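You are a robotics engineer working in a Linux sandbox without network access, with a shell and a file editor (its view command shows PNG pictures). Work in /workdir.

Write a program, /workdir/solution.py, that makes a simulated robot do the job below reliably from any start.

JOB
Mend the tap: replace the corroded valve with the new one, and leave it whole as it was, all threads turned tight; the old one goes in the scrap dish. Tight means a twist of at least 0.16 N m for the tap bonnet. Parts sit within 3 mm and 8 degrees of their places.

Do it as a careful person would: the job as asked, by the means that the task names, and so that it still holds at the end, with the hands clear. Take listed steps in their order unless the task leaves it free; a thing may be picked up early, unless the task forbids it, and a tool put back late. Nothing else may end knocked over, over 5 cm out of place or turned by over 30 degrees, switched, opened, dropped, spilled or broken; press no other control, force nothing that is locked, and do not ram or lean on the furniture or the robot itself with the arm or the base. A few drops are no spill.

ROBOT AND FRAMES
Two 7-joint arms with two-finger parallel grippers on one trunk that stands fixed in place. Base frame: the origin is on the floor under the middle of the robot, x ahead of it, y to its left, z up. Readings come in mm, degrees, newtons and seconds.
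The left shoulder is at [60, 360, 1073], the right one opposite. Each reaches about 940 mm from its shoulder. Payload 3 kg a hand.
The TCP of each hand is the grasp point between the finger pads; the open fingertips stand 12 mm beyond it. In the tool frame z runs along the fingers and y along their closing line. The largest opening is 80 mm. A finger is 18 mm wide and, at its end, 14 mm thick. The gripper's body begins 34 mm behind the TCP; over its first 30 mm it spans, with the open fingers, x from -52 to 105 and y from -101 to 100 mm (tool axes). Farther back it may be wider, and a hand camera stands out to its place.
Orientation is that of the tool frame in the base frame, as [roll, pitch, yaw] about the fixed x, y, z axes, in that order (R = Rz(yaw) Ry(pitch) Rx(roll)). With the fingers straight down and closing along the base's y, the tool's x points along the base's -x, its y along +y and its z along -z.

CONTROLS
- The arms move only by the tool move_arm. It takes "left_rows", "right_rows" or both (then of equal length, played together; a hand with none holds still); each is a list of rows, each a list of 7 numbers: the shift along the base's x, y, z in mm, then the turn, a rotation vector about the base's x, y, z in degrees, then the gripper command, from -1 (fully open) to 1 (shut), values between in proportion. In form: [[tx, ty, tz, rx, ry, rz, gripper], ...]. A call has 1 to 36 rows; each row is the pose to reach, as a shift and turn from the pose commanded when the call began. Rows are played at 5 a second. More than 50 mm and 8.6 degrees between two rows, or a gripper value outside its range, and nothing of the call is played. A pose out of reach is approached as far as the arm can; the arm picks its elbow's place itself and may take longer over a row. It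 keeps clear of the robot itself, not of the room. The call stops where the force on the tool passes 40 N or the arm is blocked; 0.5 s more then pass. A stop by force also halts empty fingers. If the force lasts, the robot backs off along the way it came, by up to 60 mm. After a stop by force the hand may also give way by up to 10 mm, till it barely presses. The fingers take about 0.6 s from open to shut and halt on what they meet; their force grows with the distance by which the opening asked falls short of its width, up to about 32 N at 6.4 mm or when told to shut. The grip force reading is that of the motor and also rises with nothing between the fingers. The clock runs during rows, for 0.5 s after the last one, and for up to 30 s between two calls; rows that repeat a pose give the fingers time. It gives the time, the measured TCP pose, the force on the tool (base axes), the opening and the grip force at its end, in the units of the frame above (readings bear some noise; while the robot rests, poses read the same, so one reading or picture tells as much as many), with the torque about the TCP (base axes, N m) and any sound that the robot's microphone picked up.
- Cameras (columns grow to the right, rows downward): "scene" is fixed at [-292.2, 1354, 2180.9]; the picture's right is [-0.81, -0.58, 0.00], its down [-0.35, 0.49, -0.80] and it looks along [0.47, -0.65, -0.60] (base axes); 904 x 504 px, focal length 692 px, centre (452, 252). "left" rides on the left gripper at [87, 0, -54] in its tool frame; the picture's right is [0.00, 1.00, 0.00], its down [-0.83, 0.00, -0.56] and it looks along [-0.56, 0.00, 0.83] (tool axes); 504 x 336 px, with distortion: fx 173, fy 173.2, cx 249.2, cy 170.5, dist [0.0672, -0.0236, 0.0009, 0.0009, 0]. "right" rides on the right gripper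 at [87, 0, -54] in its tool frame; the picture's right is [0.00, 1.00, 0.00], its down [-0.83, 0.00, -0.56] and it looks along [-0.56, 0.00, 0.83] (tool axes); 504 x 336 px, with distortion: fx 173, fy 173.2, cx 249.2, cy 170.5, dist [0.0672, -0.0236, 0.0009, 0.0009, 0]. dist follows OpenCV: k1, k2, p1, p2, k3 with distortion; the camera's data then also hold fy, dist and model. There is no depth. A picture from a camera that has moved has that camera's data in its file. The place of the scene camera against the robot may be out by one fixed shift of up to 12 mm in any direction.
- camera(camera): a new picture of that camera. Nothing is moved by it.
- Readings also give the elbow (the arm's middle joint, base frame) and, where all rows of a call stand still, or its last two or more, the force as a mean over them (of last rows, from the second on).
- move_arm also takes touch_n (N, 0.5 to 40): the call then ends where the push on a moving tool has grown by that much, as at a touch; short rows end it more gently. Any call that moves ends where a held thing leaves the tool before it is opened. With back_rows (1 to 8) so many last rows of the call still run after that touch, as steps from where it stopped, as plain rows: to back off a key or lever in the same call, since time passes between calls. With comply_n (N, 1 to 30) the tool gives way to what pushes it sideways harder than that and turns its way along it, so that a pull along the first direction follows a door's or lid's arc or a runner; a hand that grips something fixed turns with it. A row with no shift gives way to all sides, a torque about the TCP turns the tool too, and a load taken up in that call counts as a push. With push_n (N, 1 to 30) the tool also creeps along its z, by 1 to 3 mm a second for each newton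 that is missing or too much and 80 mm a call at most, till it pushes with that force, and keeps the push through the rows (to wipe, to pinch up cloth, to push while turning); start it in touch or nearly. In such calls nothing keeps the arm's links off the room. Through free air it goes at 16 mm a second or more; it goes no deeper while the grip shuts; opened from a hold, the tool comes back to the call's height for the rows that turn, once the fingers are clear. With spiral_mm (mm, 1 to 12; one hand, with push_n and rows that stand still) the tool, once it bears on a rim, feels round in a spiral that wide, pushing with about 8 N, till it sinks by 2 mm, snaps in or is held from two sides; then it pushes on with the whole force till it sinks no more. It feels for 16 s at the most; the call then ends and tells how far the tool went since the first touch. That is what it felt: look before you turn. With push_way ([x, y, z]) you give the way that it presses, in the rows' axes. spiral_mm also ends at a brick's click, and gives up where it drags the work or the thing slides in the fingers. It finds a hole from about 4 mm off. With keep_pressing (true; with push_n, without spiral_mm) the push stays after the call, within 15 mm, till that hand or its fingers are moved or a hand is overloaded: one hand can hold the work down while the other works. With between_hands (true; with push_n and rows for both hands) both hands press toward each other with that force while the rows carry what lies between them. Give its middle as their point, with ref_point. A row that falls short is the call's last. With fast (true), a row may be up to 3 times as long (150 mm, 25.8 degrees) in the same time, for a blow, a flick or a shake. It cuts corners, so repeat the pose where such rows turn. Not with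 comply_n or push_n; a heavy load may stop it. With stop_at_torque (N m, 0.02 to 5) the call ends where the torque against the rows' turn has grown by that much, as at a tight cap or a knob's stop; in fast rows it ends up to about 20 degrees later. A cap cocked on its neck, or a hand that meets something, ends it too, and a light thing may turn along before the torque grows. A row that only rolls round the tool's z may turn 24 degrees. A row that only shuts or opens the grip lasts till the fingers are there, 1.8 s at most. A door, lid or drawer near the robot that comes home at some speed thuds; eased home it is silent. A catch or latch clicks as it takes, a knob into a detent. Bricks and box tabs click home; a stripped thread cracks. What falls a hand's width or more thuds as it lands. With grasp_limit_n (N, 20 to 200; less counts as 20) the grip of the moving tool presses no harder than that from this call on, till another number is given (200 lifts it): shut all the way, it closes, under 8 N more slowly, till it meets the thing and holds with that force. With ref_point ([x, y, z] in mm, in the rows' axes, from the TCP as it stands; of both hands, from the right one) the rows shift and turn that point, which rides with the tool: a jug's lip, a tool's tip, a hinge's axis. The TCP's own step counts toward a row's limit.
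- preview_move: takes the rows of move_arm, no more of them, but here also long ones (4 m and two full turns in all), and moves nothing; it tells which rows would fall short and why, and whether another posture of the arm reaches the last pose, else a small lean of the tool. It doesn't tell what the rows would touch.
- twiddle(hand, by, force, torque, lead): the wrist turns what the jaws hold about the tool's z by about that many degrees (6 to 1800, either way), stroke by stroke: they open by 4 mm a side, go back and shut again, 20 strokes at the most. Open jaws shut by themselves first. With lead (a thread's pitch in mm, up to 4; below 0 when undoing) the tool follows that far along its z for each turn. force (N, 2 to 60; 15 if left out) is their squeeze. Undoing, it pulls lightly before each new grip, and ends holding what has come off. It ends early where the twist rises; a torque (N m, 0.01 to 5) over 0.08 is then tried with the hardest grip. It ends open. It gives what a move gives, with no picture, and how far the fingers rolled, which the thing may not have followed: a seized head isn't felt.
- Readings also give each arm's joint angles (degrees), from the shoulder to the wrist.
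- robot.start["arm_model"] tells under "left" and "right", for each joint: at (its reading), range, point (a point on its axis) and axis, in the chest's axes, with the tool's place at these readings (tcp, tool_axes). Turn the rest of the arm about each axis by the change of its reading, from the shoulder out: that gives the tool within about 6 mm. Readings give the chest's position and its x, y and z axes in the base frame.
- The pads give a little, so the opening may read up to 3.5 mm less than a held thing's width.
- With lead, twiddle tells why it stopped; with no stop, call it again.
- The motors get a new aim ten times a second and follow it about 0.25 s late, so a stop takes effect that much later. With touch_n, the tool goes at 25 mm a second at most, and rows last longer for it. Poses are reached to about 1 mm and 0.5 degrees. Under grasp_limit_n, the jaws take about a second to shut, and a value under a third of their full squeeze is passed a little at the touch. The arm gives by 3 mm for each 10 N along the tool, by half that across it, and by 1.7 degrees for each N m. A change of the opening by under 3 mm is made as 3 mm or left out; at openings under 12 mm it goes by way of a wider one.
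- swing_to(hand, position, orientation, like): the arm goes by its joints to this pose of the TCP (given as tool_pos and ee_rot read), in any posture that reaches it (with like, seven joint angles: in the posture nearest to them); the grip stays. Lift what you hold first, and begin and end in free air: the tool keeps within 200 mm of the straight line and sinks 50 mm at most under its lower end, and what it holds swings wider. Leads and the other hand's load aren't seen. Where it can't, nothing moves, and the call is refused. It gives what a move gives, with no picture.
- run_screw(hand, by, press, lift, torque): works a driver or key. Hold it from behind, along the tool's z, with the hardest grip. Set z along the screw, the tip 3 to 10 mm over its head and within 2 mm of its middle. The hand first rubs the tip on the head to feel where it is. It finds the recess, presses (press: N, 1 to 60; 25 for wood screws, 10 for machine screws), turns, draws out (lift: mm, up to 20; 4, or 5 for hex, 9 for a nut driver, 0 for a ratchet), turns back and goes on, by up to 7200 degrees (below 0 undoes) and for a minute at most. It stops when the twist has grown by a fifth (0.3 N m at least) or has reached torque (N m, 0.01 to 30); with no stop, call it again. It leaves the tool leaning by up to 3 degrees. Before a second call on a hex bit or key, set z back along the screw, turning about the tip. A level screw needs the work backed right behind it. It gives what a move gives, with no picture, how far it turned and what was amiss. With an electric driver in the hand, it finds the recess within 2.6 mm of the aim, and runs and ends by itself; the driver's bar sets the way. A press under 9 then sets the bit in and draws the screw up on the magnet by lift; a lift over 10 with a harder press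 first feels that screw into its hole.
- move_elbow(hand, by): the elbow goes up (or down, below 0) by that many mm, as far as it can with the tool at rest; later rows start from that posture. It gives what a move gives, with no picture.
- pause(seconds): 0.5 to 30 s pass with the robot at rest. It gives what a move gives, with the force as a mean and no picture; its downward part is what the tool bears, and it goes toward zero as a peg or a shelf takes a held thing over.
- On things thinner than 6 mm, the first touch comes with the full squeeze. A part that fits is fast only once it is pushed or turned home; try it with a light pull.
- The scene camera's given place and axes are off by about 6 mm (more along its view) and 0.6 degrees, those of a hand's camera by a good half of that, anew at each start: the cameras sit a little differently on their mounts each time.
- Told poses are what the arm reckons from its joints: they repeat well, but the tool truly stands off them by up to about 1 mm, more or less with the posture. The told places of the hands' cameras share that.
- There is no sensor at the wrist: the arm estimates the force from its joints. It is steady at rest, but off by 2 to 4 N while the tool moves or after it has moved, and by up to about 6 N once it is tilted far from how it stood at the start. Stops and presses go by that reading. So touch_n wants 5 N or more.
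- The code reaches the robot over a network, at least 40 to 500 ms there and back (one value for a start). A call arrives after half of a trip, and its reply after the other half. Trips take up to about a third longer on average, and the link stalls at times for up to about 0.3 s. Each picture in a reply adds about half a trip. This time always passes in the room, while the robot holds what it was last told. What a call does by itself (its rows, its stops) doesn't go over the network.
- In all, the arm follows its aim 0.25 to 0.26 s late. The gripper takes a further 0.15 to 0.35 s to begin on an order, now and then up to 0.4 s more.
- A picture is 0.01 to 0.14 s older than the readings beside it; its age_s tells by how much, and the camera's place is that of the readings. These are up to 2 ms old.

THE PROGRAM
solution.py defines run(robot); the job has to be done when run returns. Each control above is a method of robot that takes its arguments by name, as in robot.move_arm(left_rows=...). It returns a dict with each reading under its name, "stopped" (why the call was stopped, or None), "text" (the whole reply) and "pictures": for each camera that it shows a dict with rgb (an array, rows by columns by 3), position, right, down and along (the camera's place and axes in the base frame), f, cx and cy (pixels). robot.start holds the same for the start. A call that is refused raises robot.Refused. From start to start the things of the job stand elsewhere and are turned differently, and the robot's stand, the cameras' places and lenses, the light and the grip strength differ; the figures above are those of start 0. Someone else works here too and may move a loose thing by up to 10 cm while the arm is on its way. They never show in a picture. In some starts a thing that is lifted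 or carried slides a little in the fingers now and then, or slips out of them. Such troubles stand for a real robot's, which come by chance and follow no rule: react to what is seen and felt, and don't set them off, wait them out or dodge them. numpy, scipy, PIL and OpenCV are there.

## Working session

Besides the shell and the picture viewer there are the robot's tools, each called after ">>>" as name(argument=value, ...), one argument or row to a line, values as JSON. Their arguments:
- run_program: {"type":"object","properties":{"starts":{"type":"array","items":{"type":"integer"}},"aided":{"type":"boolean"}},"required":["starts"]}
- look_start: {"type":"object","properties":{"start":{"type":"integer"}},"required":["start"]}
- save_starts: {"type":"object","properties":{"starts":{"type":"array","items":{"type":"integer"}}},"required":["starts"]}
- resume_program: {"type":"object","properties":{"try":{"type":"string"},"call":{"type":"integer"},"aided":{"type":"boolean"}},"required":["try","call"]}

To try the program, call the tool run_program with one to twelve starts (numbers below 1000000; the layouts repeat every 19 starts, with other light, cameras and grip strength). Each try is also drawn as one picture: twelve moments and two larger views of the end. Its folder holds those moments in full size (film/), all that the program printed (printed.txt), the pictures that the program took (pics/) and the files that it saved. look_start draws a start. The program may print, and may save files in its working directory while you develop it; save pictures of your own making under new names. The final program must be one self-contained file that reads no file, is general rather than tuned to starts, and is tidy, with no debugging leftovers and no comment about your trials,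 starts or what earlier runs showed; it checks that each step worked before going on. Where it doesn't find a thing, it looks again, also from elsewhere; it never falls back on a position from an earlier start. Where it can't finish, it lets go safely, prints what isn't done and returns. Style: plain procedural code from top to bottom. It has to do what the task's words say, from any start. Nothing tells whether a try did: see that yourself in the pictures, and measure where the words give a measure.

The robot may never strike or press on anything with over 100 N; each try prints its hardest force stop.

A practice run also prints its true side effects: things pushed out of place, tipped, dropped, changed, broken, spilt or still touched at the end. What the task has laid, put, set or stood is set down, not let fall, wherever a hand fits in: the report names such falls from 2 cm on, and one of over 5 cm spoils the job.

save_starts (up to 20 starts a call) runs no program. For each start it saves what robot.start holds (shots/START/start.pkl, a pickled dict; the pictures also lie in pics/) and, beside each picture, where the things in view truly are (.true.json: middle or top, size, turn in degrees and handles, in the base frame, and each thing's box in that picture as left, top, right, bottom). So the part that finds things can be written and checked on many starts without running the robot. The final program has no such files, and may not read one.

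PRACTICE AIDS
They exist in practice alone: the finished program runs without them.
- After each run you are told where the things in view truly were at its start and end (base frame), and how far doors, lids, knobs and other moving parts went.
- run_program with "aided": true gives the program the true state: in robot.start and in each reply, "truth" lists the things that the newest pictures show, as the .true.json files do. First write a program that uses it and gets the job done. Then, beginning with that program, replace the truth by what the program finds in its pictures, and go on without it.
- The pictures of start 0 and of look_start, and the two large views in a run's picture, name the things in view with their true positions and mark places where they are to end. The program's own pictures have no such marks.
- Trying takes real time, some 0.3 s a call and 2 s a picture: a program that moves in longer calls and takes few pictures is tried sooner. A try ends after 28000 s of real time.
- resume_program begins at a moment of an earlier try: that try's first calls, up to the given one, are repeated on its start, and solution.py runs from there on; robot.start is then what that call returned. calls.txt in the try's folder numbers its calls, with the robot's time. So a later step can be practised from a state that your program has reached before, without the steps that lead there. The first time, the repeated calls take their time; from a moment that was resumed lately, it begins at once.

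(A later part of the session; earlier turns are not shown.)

View /workdir/pics/z1.png

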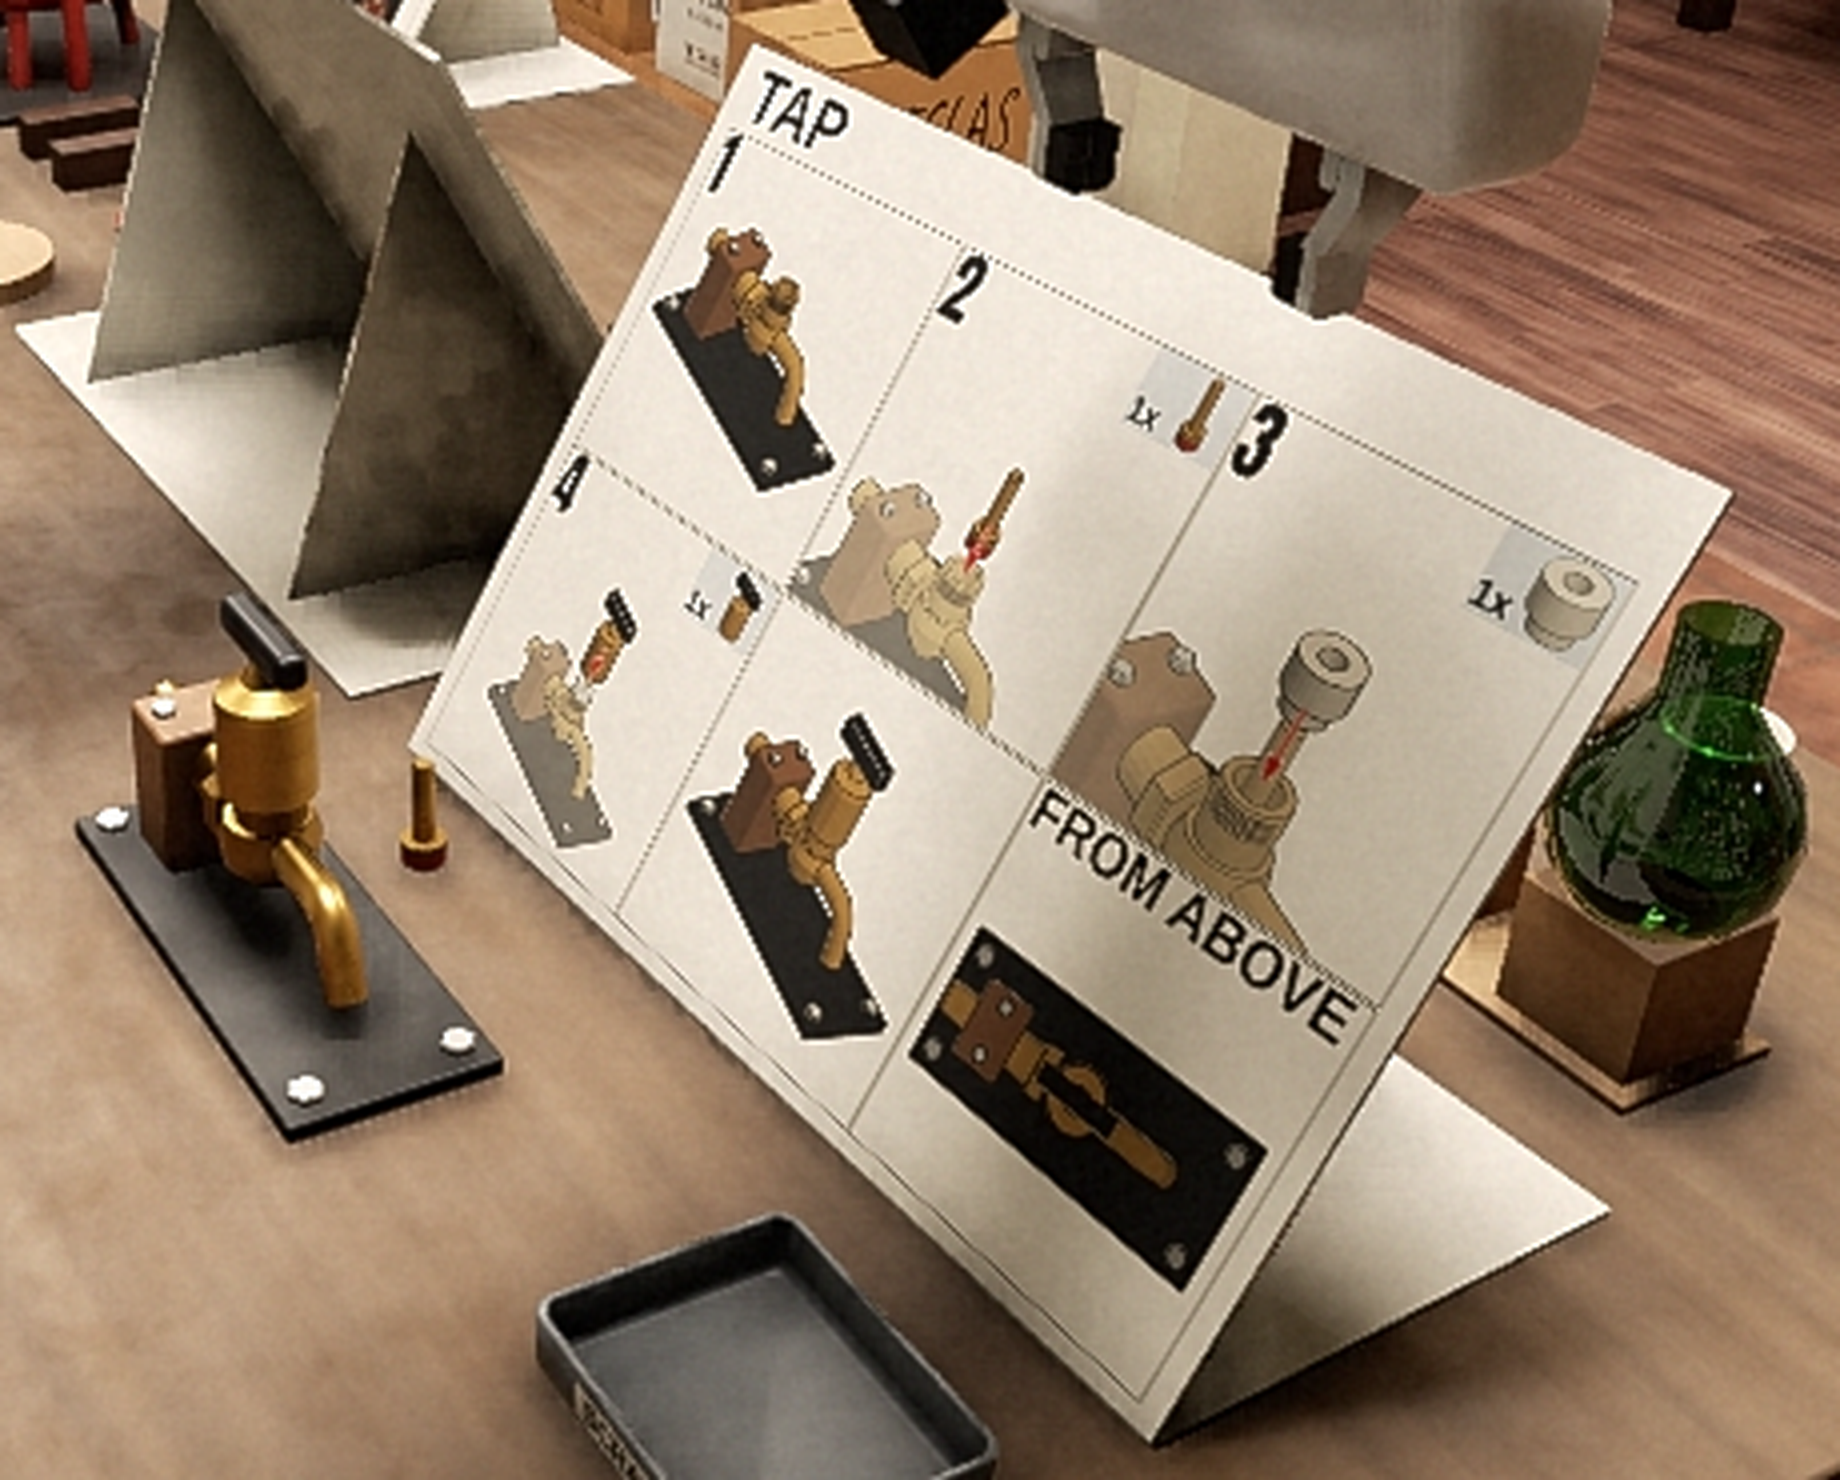

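View /workdir/pics/m_scene_6.png

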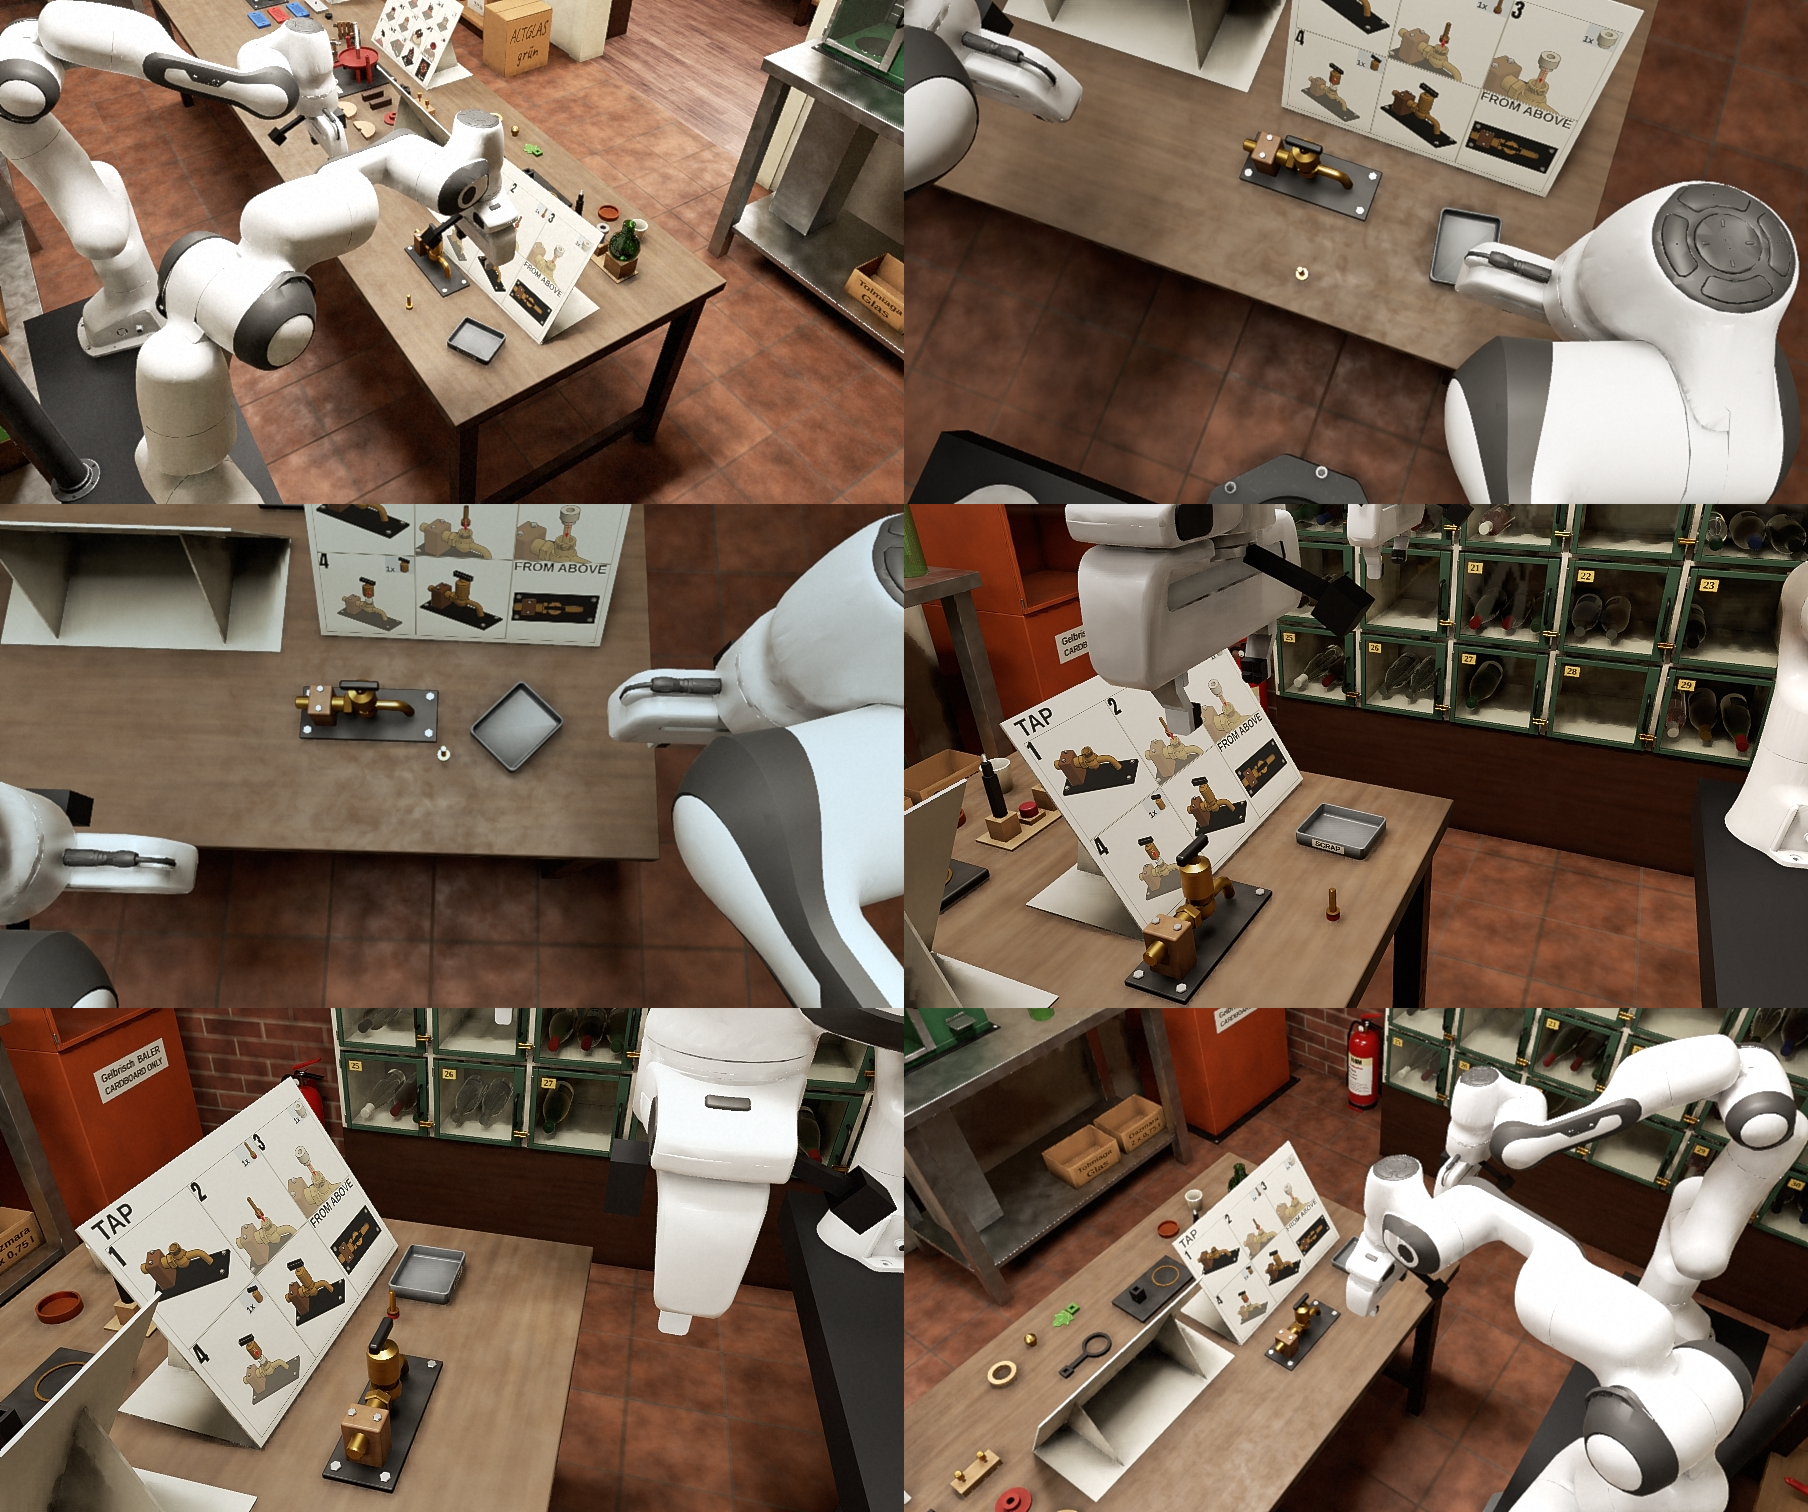

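View /workdir/pics/m_scene_12.png

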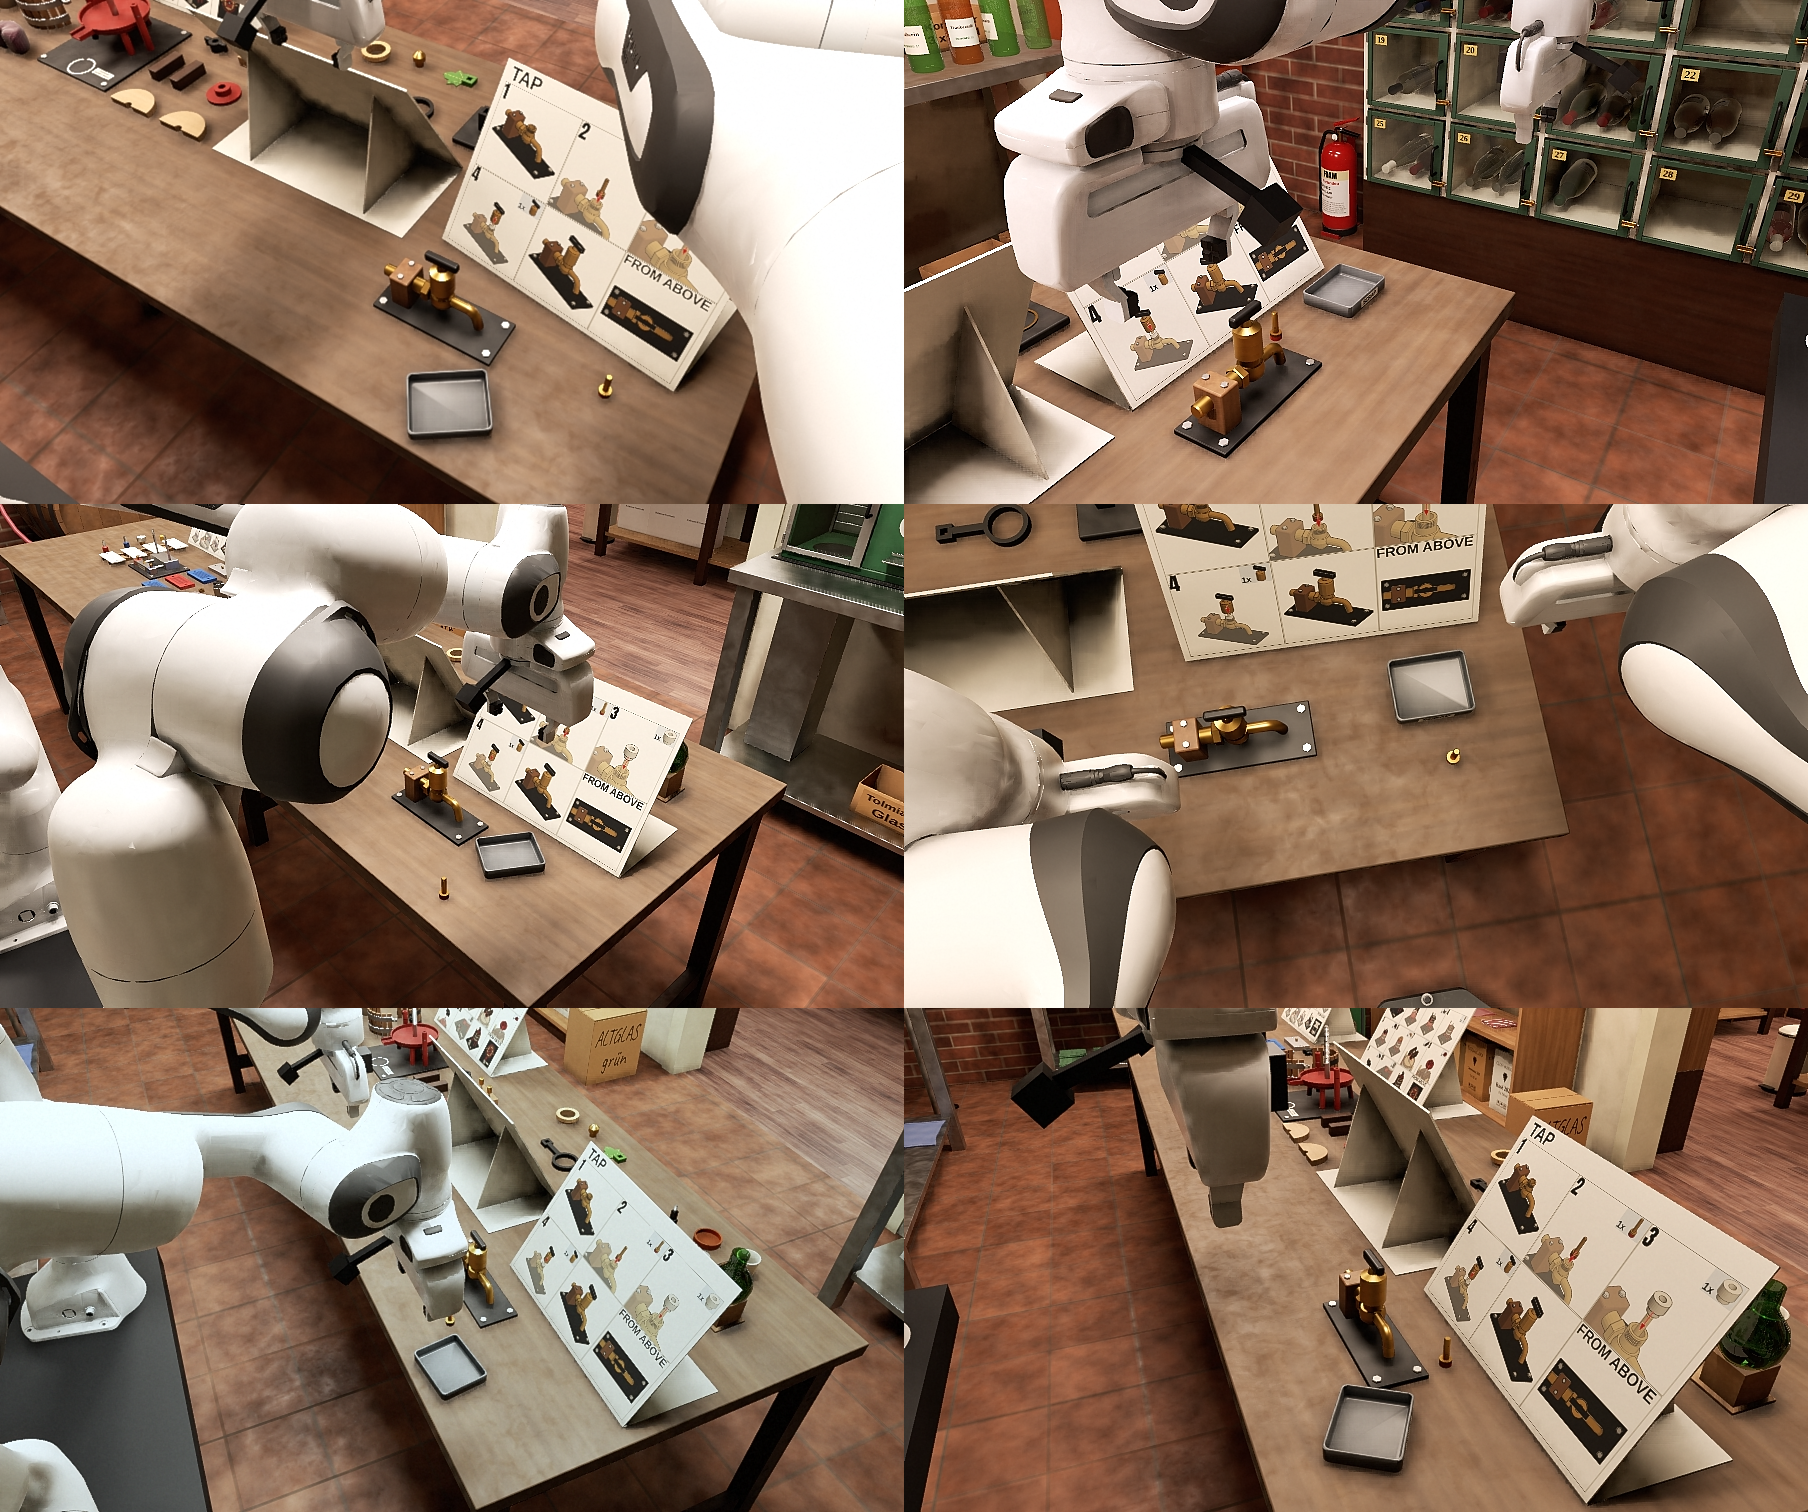

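```bash
mkdir -p /workdir/dev; cd /workdir; cat > dev/base.py <<'EOF'
import numpy as np, pickle, time
from scipy.spatial.transform import Rotation as Rot
S = {}
LOG = []
def note(r, tag=''):
    S['r'] = r
    h = S.get('hand', 'left')
    print(tag, 't', r['time'], 'pos', r[h+'_tool_pos'], 'rot', r[h+'_ee_rot'], 'F', r[h+'_wrist_force'], 'T', r[h+'_torque'], 'gap', r[h+'_finger_gap'], r[h+'_finger_force'], 'stop', r['stopped'], list(r.get('pictures', {})))
    extra = [l for l in r['text'].split('\n') if not l.startswith(('left_', 'right_', 'chest', 'time'))]
    if extra: print('     ', extra)
    LOG.append((tag, r))
    return r
def pose(h='left'):
    r = S['r']
    return np.array(r[h+'_tool_pos']), Rot.from_euler('xyz', r[h+'_ee_rot'], degrees=True)
def down(yaw=0, tilt=0):
    return Rot.from_euler('z', yaw, degrees=True) * Rot.from_euler('y', -tilt, degrees=True) * Rot.from_matrix(np.diag([-1., 1, -1]))
def go(robot, p, R=None, g=None, h='left', step=30, astep=8, tag='go', hold=1, **kw):
    p0, R0 = pose(h)
    if g is None: g = S.get('g'+h, -1)
    S['g'+h] = g
    d = np.array(p, float) - p0
    w = np.zeros(3) if R is None else (R * R0.inv()).as_rotvec(degrees=True)
    n = int(max(1, np.ceil(np.linalg.norm(d) / step), np.ceil(np.linalg.norm(w) / astep)))
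    rows = [[*(d * k / n), *(w * k / n), g] for k in range(1, n + 1)]
    rows += [rows[-1]] * hold
    return note(robot.move_arm(**{h+'_rows': [[float(x) for x in r] for r in rows]}, **kw), tag)
def grip(robot, g, h='left', **kw):
    S['g'+h] = g
    return note(robot.move_arm(**{h+'_rows': [[0,0,0,0,0,0,g]]*2}, **kw), 'grip')
def gap2g(gap): return 1 - gap / 40
def snap(robot, c='left', tag='cam'):
    return note(robot.camera(camera=c), tag)
def dump():
    pickle.dump(LOG, open('log.pkl', 'wb'))
def truth(name):
    for tag, r in LOG[::-1]:
        t = r.get('truth')
        if t:
            for x in (t['things'] if isinstance(t, dict) else t):
                if x['name'] == name: return x
EOF
cat > dev/e1.py <<'EOF'
def run(robot):
    note(robot.start)
    print(robot.start['truth'])
    c = np.array(truth('tap bonnet')['centre'])
    try:
        go(robot, [c[0]-60, c[1], 980], down(0)); snap(robot)
        go(robot, [c[0], c[1], 900], down(0)); snap(robot)
        go(robot, [c[0], c[1], 900], down(60)); snap(robot)
        go(robot, [c[0], c[1], 900], down(-60)); snap(robot)
        go(robot, [c[0], c[1], 900], down(-90)); snap(robot)
        go(robot, [c[0], c[1], 868], down(-90)); snap(robot)
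        grip(robot, 1); snap(robot); snap(robot, 'scene')
        for k in range(6):
            p, R = pose()
            note(robot.move_arm(left_rows=[[0,0,0,0,0,7.5*i,1] for i in range(1,5)]), 'turn')
            print(S['r']['left_joint angles'], truth('tap bonnet'))
        snap(robot); snap(robot, 'scene')
        print(truth('tap bonnet'))
    finally:
        dump()
EOF
cat dev/base.py dev/e1.py > solution.py
```

```text
(no output)
```

>>> run_program(
  starts=[5],
  aided=true,
)

```text
start 5: the program crashed; ended at 2 s after 2 calls; force stops 0; side effects: none; picture: runs/002_start5/film.png
truly, at the start (base frame, mm): new valve middle [590.0, 8.0, 762.0], turned -74.0 degrees; tap bonnet middle [630.0, 140.0, 842.0], turned -90.0 degrees; scrap top [660.0, -130.0, 744.0], turned -90.0 degrees; scrap dish middle [660.0, -130.0, 751.0], turned -90.0 degrees; siphon leaflet middle [821.0, 490.0, 873.0], turned 90.0 degrees; tap leaflet middle [843.0, 7.0, 873.0], turned -88.0 degrees
truly, at the end (base frame, mm): new valve middle [590.0, 8.0, 762.0], turned -74.0 degrees; tap bonnet middle [630.0, 140.0, 842.0], turned -90.0 degrees; scrap top [660.0, -130.0, 744.0], turned -90.0 degrees; tap leaflet middle [843.0, 7.0, 873.0], turned -88.0 degrees; scrap dish middle [660.0, -130.0, 751.0], turned -90.0 degrees
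 t 0.0 pos [597.2, 294.9, 1070.5] rot [-180.0, 0.0, 180.0] F [0.0, 0.0, 0.0] T [0.0, 0.0, 0.0] gap 79.9 0.0 stop None ['scene', 'right', 'left']
[{'name': 'new valve', 'centre': [590.0, 8.0, 762.0], 'size': [17.0, 17.0, 44.0], 'yaw': -74.0, 'tilt': 0, 'foot_top_z': [740.0, 784.0]}, {'name': 'tap bonnet', 'centre': [630.0, 140.0, 842.0], 'size': [52.0, 36.0, 64.0], 'yaw': -90.0, 'tilt': 0, 'foot_top_z': [810.0, 874.0]}, {'name': 'scrap', 'top': [660.0, -130.0, 744.0], 'size': [104.0, 84.0], 'yaw': -90.0}, {'name': 'scrap dish', 'centre': [660.0, -130.0, 751.0], 'size': [110.0, 90.0, 22.0], 'yaw': -90.0, 'tilt': 0, 'foot_top_z': [740.0, 762.0]}, {'name': 'siphon leaflet', 'centre': [821.0, 490.0, 873.0], 'size': [420.0, 193.0, 265.0], 'yaw': 90.0, 'tilt': 0, 'foot_top_z': [740.0, 1005.0]}, {'name': 'tap leaflet', 'centre': [843.0, 7.0, 873.0], 'size': [420.0, 193.0, 265.0], 'yaw': -88.0, 'tilt': 0, 'foot_top_z': [740.0, 1005.0]}]
go t 2.2 pos [569.8, 139.3, 980.3] rot [-180.0, 0.0, 180.0] F [0.5, -0.1, 1.2] T [-0.25, 0.0, 0.05] gap 79.9 0.0 stop None []
      ["left joints allow a turn about the tool's z of: [230.0, -90.0]"]
Traceback (most recent call last):
  File "solution.py", line 47, in run
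    go(robot, [c[0]-60, c[1], 980], down(0)); snap(robot)
                                              ~~~~^^^^^^^
  File "solution.py", line 33, in snap
    return note(robot.camera(camera=c), tag)
  File "solution.py", line 8, in note
    print(tag, 't', r['time'], 'pos', r[h+'_tool_pos'], 'rot', r[h+'_ee_rot'], 'F', r[h+'_wrist_force'], 'T', r[h+'_torque'], 'gap', r[h+'_finger_gap'], r[h+'_finger_force'], 'stop', r['stopped'], list(r.get('pictures', {})))
                    ~^^^^^^^^
KeyError: 'time'
```

```bash
cd /workdir; python3 - <<'EOF'
s=open('dev/base.py').read()
s=s.replace("""    return note(robot.camera(camera=c), tag)""","""    r = robot.camera(camera=c)
    r['pose'] = {k: v for k, v in S['r'].items() if k.startswith(('left_', 'right_'))}
    LOG.append((tag, r))
    return r""")
open('dev/base.py','w').write(s)
EOF
cat dev/base.py dev/e1.py > solution.py; cat runs/002_start5/calls.txt
```

```text
1 2.2 s move_arm
2 2.3 s camera
```

>>> run_program(
  starts=[5],
  aided=true,
)

```text
start 5: the program ran to its end; ended at 26 s after 23 calls; force stops 0; side effects: ct bonnet is still touched; picture: runs/003_start5/film.png
truly, at the start (base frame, mm): new valve middle [590.0, 8.0, 762.0], turned -74.0 degrees; tap bonnet middle [630.0, 140.0, 842.0], turned -90.0 degrees; scrap top [660.0, -130.0, 744.0], turned -90.0 degrees; scrap dish middle [660.0, -130.0, 751.0], turned -90.0 degrees; siphon leaflet middle [821.0, 490.0, 873.0], turned 90.0 degrees; tap leaflet middle [843.0, 7.0, 873.0], turned -88.0 degrees
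truly, at the end (base frame, mm): new valve middle [590.0, 8.0, 762.0], turned -74.0 degrees; tap bonnet middle [630.0, 140.0, 843.0], turned 90.0 degrees; scrap top [660.0, -130.0, 744.0], turned -90.0 degrees; tap leaflet middle [843.0, 7.0, 873.0], turned -88.0 degrees; scrap dish middle [660.0, -130.0, 751.0], turned -90.0 degrees; siphon leaflet middle [821.0, 490.0, 873.0], turned 90.0 degrees; siphon foot middle [1020.0, 240.0, 768.0], turned 90.0 degrees; parts holder middle [1020.0, -28.0, 768.0], turned 90.0 degrees
ol's z of: [170.0, -220.0]"]
turn t 18.3 pos [629.9, 139.8, 868.7] rot [-180.0, -0.2, 120.4] F [-0.4, -1.2, 4.3] T [0.06, 0.02, -0.19] gap 11.9 29.6 stop None []
      ["left joints allow a turn about the tool's z of: [200.0, -190.0]"]
[5.7, 27.5, 16.0, 113.6, -11.5, 40.4, -30.9] {'name': 'tap bonnet', 'centre': [630.0, 140.0, 842.0], 'size': [52.0, 36.0, 64.0], 'yaw': -60.0, 'tilt': 0, 'foot_top_z': [810.0, 874.0]}
turn t 19.8 pos [629.9, 139.7, 868.8] rot [-180.0, -0.2, 150.2] F [-0.5, -0.6, 4.4] T [-0.15, -0.02, -0.05] gap 11.9 28.6 stop None []
      ["left joints allow a turn about the tool's z of: [230.0, -160.0]"]
[10.8, 27.0, 10.7, 113.7, -7.6, 40.1, -3.7] {'name': 'tap bonnet', 'centre': [630.0, 140.0, 842.0], 'size': [52.0, 36.0, 64.0], 'yaw': -30.0, 'tilt': 0, 'foot_top_z': [810.0, 874.0]}
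turn t 21.2 pos [629.9, 139.6, 868.9] rot [180.0, -0.2, -179.9] F [-4.2, 0.1, 3.0] T [-0.14, 0.01, 0.03] gap 11.9 28.8 stop None []
      ["left joints allow a turn about the tool's z of: [260.0, -130.0]"]
[15.8, 26.6, 5.5, 113.7, -3.7, 40.0, 23.7] {'name': 'tap bonnet', 'centre': [630.0, 140.0, 842.0], 'size': [52.0, 36.0, 64.0], 'yaw': 0.0, 'tilt': 0, 'foot_top_z': [810.0, 874.0]}
turn t 22.6 pos [629.9, 139.5, 869.0] rot [179.9, -0.2, -149.7] F [-4.4, -0.3, 5.6] T [-0.16, 0.41, -0.27] gap 11.9 28.5 stop None []
      ["left joints allow a turn about the tool's z of: [290.0, -100.0]"]
[20.9, 26.5, 0.2, 113.7, 0.1, 39.9, 51.3] {'name': 'tap bonnet', 'centre': [630.0, 140.0, 842.0], 'size': [52.0, 36.0, 64.0], 'yaw': 30.0, 'tilt': 0, 'foot_top_z': [810.0, 875.0]}
turn t 24.1 pos [630.0, 139.5, 869.1] rot [179.9, -0.2, -120.0] F [-4.1, -0.5, 6.0] T [-0.03, 0.24, -0.22] gap 11.9 29.0 stop None []
      ["left joints allow a turn about the tool's z of: [320.0, -70.0]"]
[26.0, 26.6, -5.1, 113.8, 3.8, 39.9, 78.6] {'name': 'tap bonnet', 'centre': [630.0, 140.0, 843.0], 'size': [52.0, 36.0, 64.0], 'yaw': 60.0, 'tilt': 0, 'foot_top_z': [811.0, 875.0]}
turn t 25.5 pos [630.0, 139.5, 869.5] rot [179.8, -0.2, -89.9] F [-3.1, 0.5, 4.4] T [-0.03, 0.25, -0.09] gap 11.9 28.7 stop None []
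      ["left joints allow a turn about the tool's z of: [350.0, -40.0]"]
[31.2, 26.9, -10.4, 113.7, 7.7, 40.1, 106.1] {'name': 'tap bonnet', 'centre': [630.0, 140.0, 843.0], 'size': [52.0, 36.0, 64.0], 'yaw': 90.0, 'tilt': 0, 'foot_top_z': [811.0, 875.0]}
{'name': 'tap bonnet', 'centre': [630.0, 140.0, 843.0], 'size': [52.0, 36.0, 64.0], 'yaw': 90.0, 'tilt': 0, 'foot_top_z': [811.0, 875.0]}
```

```bash
cd /workdir; ls -R runs/003_start5; head -30 runs/003_start5/printed.txt | cut -c1-250; cat > dev/mont.py <<'EOF'
import sys
from PIL import Image
out=sys.argv[1]; n=int(sys.argv[2]); sc=float(sys.argv[3]); files=sys.argv[4:]
crop=None
if files[0].startswith('crop='):
    crop=[int(x) for x in files[0][5:].split(',')]; files=files[1:]
ims=[Image.open(f).convert('RGB') for f in files]
if crop: ims=[i.crop(crop) for i in ims]
ims=[i.resize((int(i.width*sc),int(i.height*sc)),Image.BICUBIC) for i in ims]
w=max(i.width for i in ims); h=max(i.height for i in ims)
M=Image.new('RGB',(w*n,h*((len(ims)+n-1)//n)))
for k,i in enumerate(ims): M.paste(i,(w*(k%n),h*(k//n)))
M.save(out)
EOF
python3 dev/mont.py pics/a.png 3 1.25 runs/003_start5/pics/*left.png
```

```text
runs/003_start5:
calls.txt
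film
film.png
log.pkl
pics
printed.txt
solution.py

runs/003_start5/film:
00_0s.png
01_7s.png
02_7s.png
03_13s.png
04_13s.png
05_17s.png
06_17s.png
07_23s.png
08_23s.png
09_26s.png
10_26s.png
11_26s.png

runs/003_start5/pics:
000_left.json
000_left.png
000_right.json
000_right.png
000_scene.json
000_scene.png
002_left.json
002_left.png
004_left.json
004_left.png
007_left.json
007_left.png
009_left.json
009_left.png
012_left.json
012_left.png
014_left.json
014_left.png
016_left.json
016_left.png
017_scene.json
017_scene.png
025_left.json
025_left.png
026_scene.json
026_scene.png
 t 0.0 pos [597.2, 294.9, 1070.5] rot [-180.0, 0.0, 180.0] F [0.0, 0.0, 0.0] T [0.0, 0.0, 0.0] gap 79.9 0.0 stop None ['scene', 'right', 'left']
[{'name': 'new valve', 'centre': [590.0, 8.0, 762.0], 'size': [17.0, 17.0, 44.0], 'yaw': -74.0, 'tilt': 0, 'foot_top_z': [740.0, 784.0]}, {'name': 'tap bonnet', 'centre': [630.0, 140.0, 842.0], 'size': [52.0, 36.0, 64.0], 'yaw': -90.0, 'tilt': 0, 'fo
go t 2.2 pos [569.8, 139.3, 980.3] rot [-180.0, 0.0, 180.0] F [0.5, -0.1, 1.2] T [-0.25, 0.0, 0.05] gap 79.9 0.0 stop None []
      ["left joints allow a turn about the tool's z of: [230.0, -90.0]"]
go t 4.0 pos [630.2, 141.1, 900.0] rot [-180.0, 0.0, 180.0] F [0.3, -0.2, 0.6] T [0.05, 0.21, -0.1] gap 79.9 0.1 stop None []
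      ["left joints allow a turn about the tool's z of: [260.0, -100.0]"]
go t 6.7 pos [629.7, 140.0, 900.2] rot [-179.8, -0.1, -119.9] F [0.1, -0.3, 0.2] T [-0.07, 0.01, -0.13] gap 79.9 0.0 stop None []
      ["left joints allow a turn about the tool's z of: [320.0, -40.0]"]
go t 11.0 pos [630.2, 139.6, 899.3] rot [179.8, -0.1, 119.9] F [-0.1, -1.6, -0.2] T [0.11, 0.11, -0.37] gap 79.9 0.1 stop None []
      ["left joints allow a turn about the tool's z of: [200.0, -160.0]"]
go t 12.8 pos [629.5, 140.1, 900.7] rot [180.0, 0.3, 89.9] F [1.8, -0.7, 1.5] T [-0.04, 0.32, -0.01] gap 79.9 0.1 stop None []
      ["left joints allow a turn about the tool's z of: [170.0, -190.0]"]
go t 14.4 pos [629.7, 139.7, 868.3] rot [-179.8, -0.2, 90.0] F [0.5, -1.0, 2.5] T [0.05, 0.0, -0.18] gap 79.9 0.2 stop None []
      ["left joints allow a turn about the tool's z of: [170.0, -220.0]"]
grip t 16.4 pos [629.9, 140.0, 868.8] rot [-179.9, -0.2, 90.0] F [-0.1, -0.5, 5.3] T [0.06, -0.01, -0.22] gap 11.9 29.6 stop None []
      ["left joints allow a turn about the tool's z of: [170.0, -220.0]"]
turn t 18.3 pos [629.9, 139.8, 868.7] rot [-180.0, -0.2, 120.4] F [-0.4, -1.2, 4.3] T [0.06, 0.02, -0.19] gap 11.9 29.6 stop None []
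      ["left joints allow a turn about the tool's z of: [200.0, -190.0]"]
[5.7, 27.5, 16.0, 113.6, -11.5, 40.4, -30.9] {'name': 'tap bonnet', 'centre': [630.0, 140.0, 842.0], 'size': [52.0, 36.0, 64.0], 'yaw': -60.0, 'tilt': 0, 'foot_top_z': [810.0, 874.0]}
turn t 19.8 pos [629.9, 139.7, 868.8] rot [-180.0, -0.2, 150.2] F [-0.5, -0.6, 4.4] T [-0.15, -0.02, -0.05] gap 11.9 28.6 stop None []
      ["left joints allow a turn about the tool's z of: [230.0, -160.0]"]
[10.8, 27.0, 10.7, 113.7, -7.6, 40.1, -3.7] {'name': 'tap bonnet', 'centre': [630.0, 140.0, 842.0], 'size': [52.0, 36.0, 64.0], 'yaw': -30.0, 'tilt': 0, 'foot_top_z': [810.0, 874.0]}
turn t 21.2 pos [629.9, 139.6, 868.9] rot [180.0, -0.2, -179.9] F [-4.2, 0.1, 3.0] T [-0.14, 0.01, 0.03] gap 11.9 28.8 stop None []
      ["left joints allow a turn about the tool's z of: [260.0, -130.0]"]
[15.8, 26.6, 5.5, 113.7, -3.7, 40.0, 23.7] {'name': 'tap bonnet', 'centre': [630.0, 140.0, 842.0], 'size': [52.0, 36.0, 64.0], 'yaw': 0.0, 'tilt': 0, 'foot_top_z': [810.0, 874.0]}
turn t 22.6 pos [629.9, 139.5, 869.0] rot [179.9, -0.2, -149.7] F [-4.4, -0.3, 5.6] T [-0.16, 0.41, -0.27] gap 11.9 28.5 stop None []
      ["left joints allow a turn about the tool's z of: [290.0, -100.0]"]
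[20.9, 26.5, 0.2, 113.7, 0.1, 39.9, 51.3] {'name': 'tap bonnet', 'centre': [630.0, 140.0, 842.0], 'size': [52.0, 36.0, 64.0], 'yaw': 30.0, 'tilt': 0, 'foot_top_z': [810.0, 875.0]}
turn t 24.1 pos [630.0, 139.5, 869.1] rot [179.9, -0.2, -120.0] F [-4.1, -0.5, 6.0] T [-0.03, 0.24, -0.22] gap 11.9 29.0 stop None []
      ["left joints allow a turn about the tool's z of: [320.0, -70.0]"]
```

View /workdir/pics/a.png

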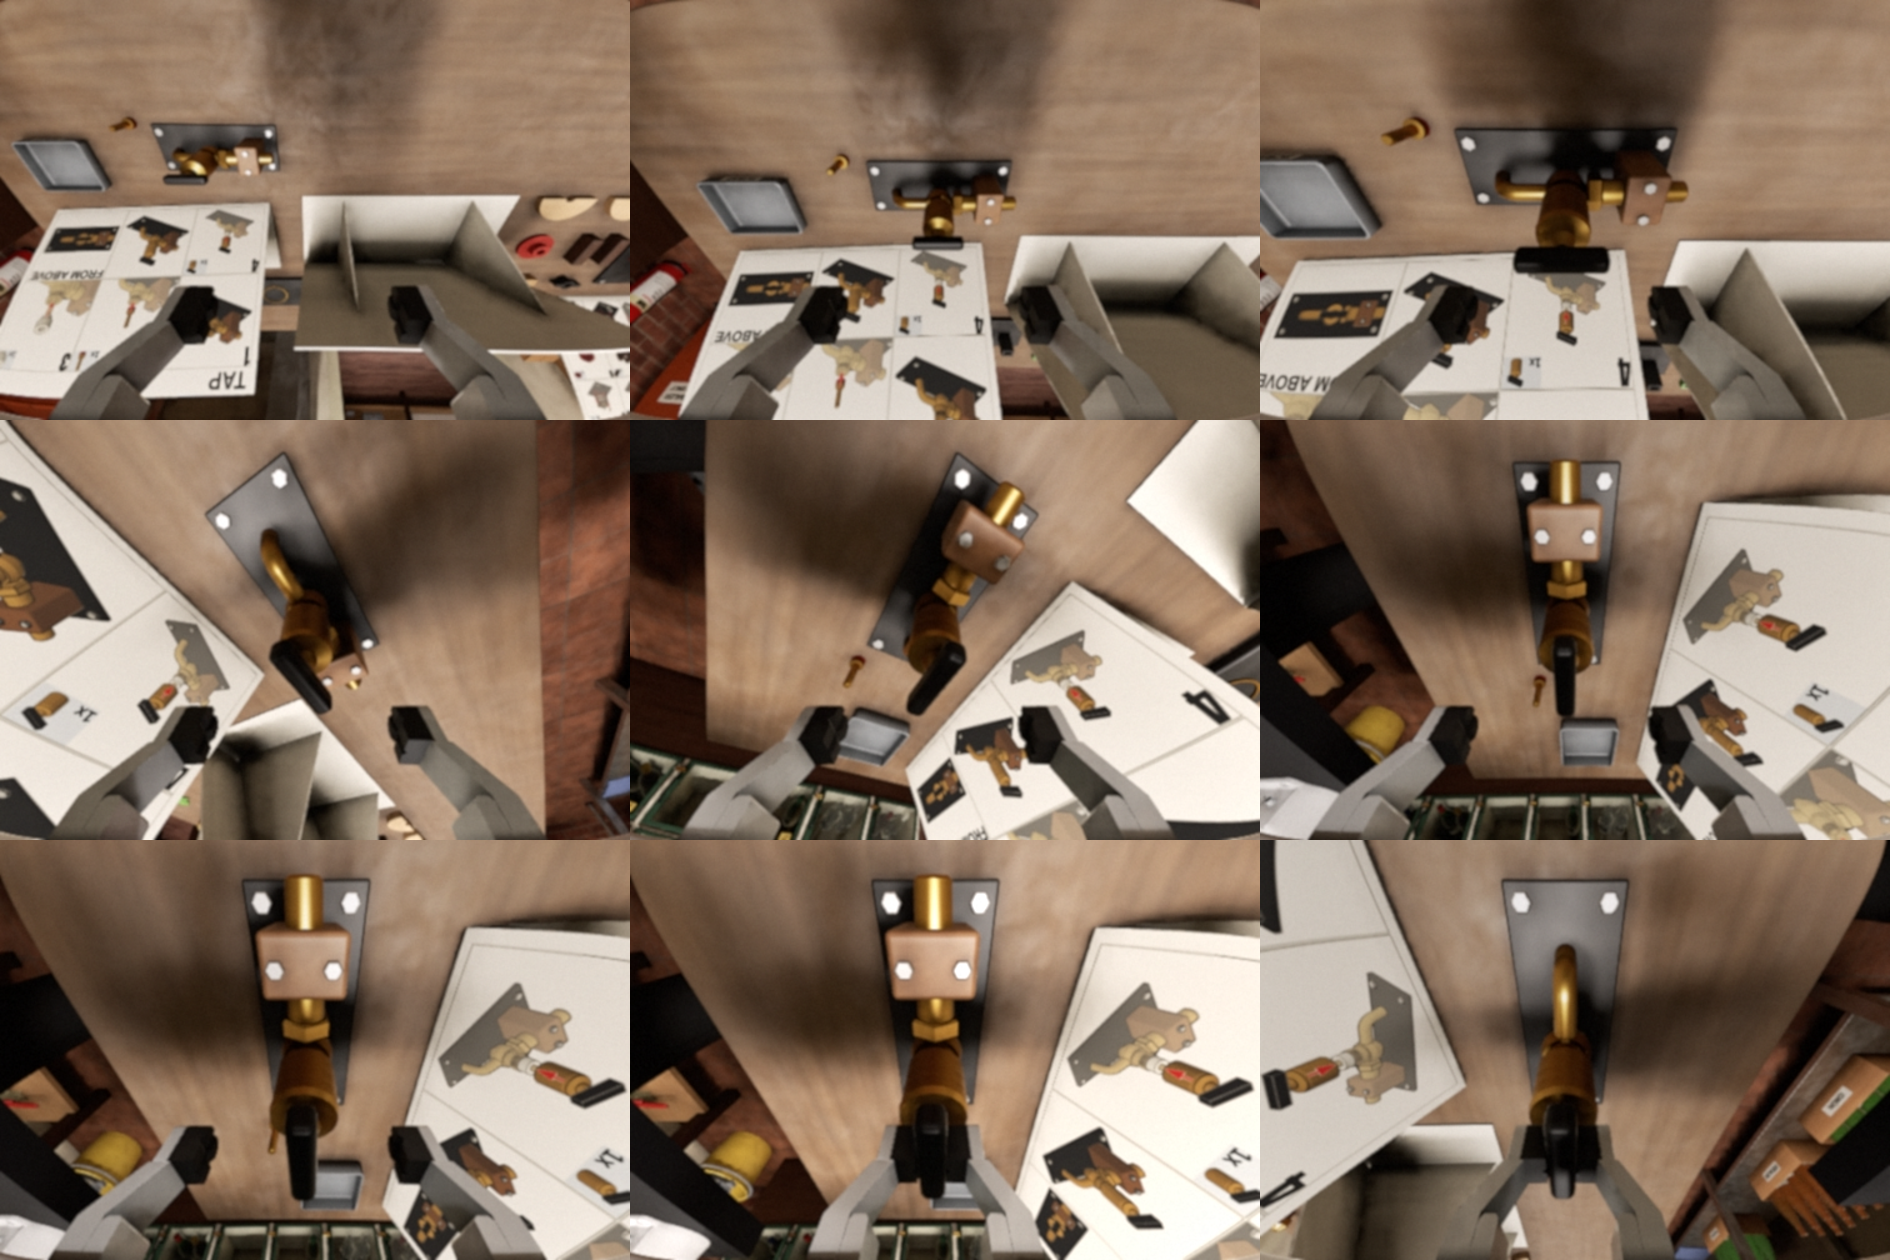

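```bash
cd /workdir; cat runs/003_start5/calls.txt | tail -12; cat > dev/e2.py <<'EOF'
def turn(robot, ang, dz, g, **kw):
    n = int(np.ceil(abs(ang) / 8))
    S['gleft'] = g
    return note(robot.move_arm(left_rows=[[0,0,dz*i/n,0,0,ang*i/n,g] for i in range(1,n+1)], **kw), 'turn')
def run(robot):
    note(robot.start)
    try:
        for k in range(8):
            grip(robot, -1)
            turn(robot, -180, 0, -1)
            p, R = pose()
            go(robot, [630, 140, p[2]], down(-90))
            grip(robot, 1)
            turn(robot, 180, 1.0, 1)
            print('TRUTH', truth('tap bonnet'))
            p, R = pose()
            go(robot, p + [0,0,4], touch_n=10, tag='pull')
            print('TRUTH', truth('tap bonnet'))
            if not S['r']['stopped'] and S['r']['left_wrist_force'][2] > -4: break
            go(robot, p)
        p, R = pose()
        go(robot, p + [0,0,50], touch_n=10, tag='pull')
        print('TRUTH', truth('tap bonnet'))
        snap(robot); snap(robot, 'scene')
        print(S['r'].get('truth'), LOG[-1][1].get('truth'))
    finally:
        dump()
EOF
cat dev/base.py dev/e2.py > solution.py
```

```text
12 14.5 s camera
13 16.4 s move_arm
14 16.6 s camera
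15 16.8 s camera
16 18.3 s move_arm
17 19.8 s move_arm
18 21.2 s move_arm
19 22.6 s move_arm
20 24.1 s move_arm
21 25.5 s move_arm
22 25.7 s camera
23 25.9 s camera
```

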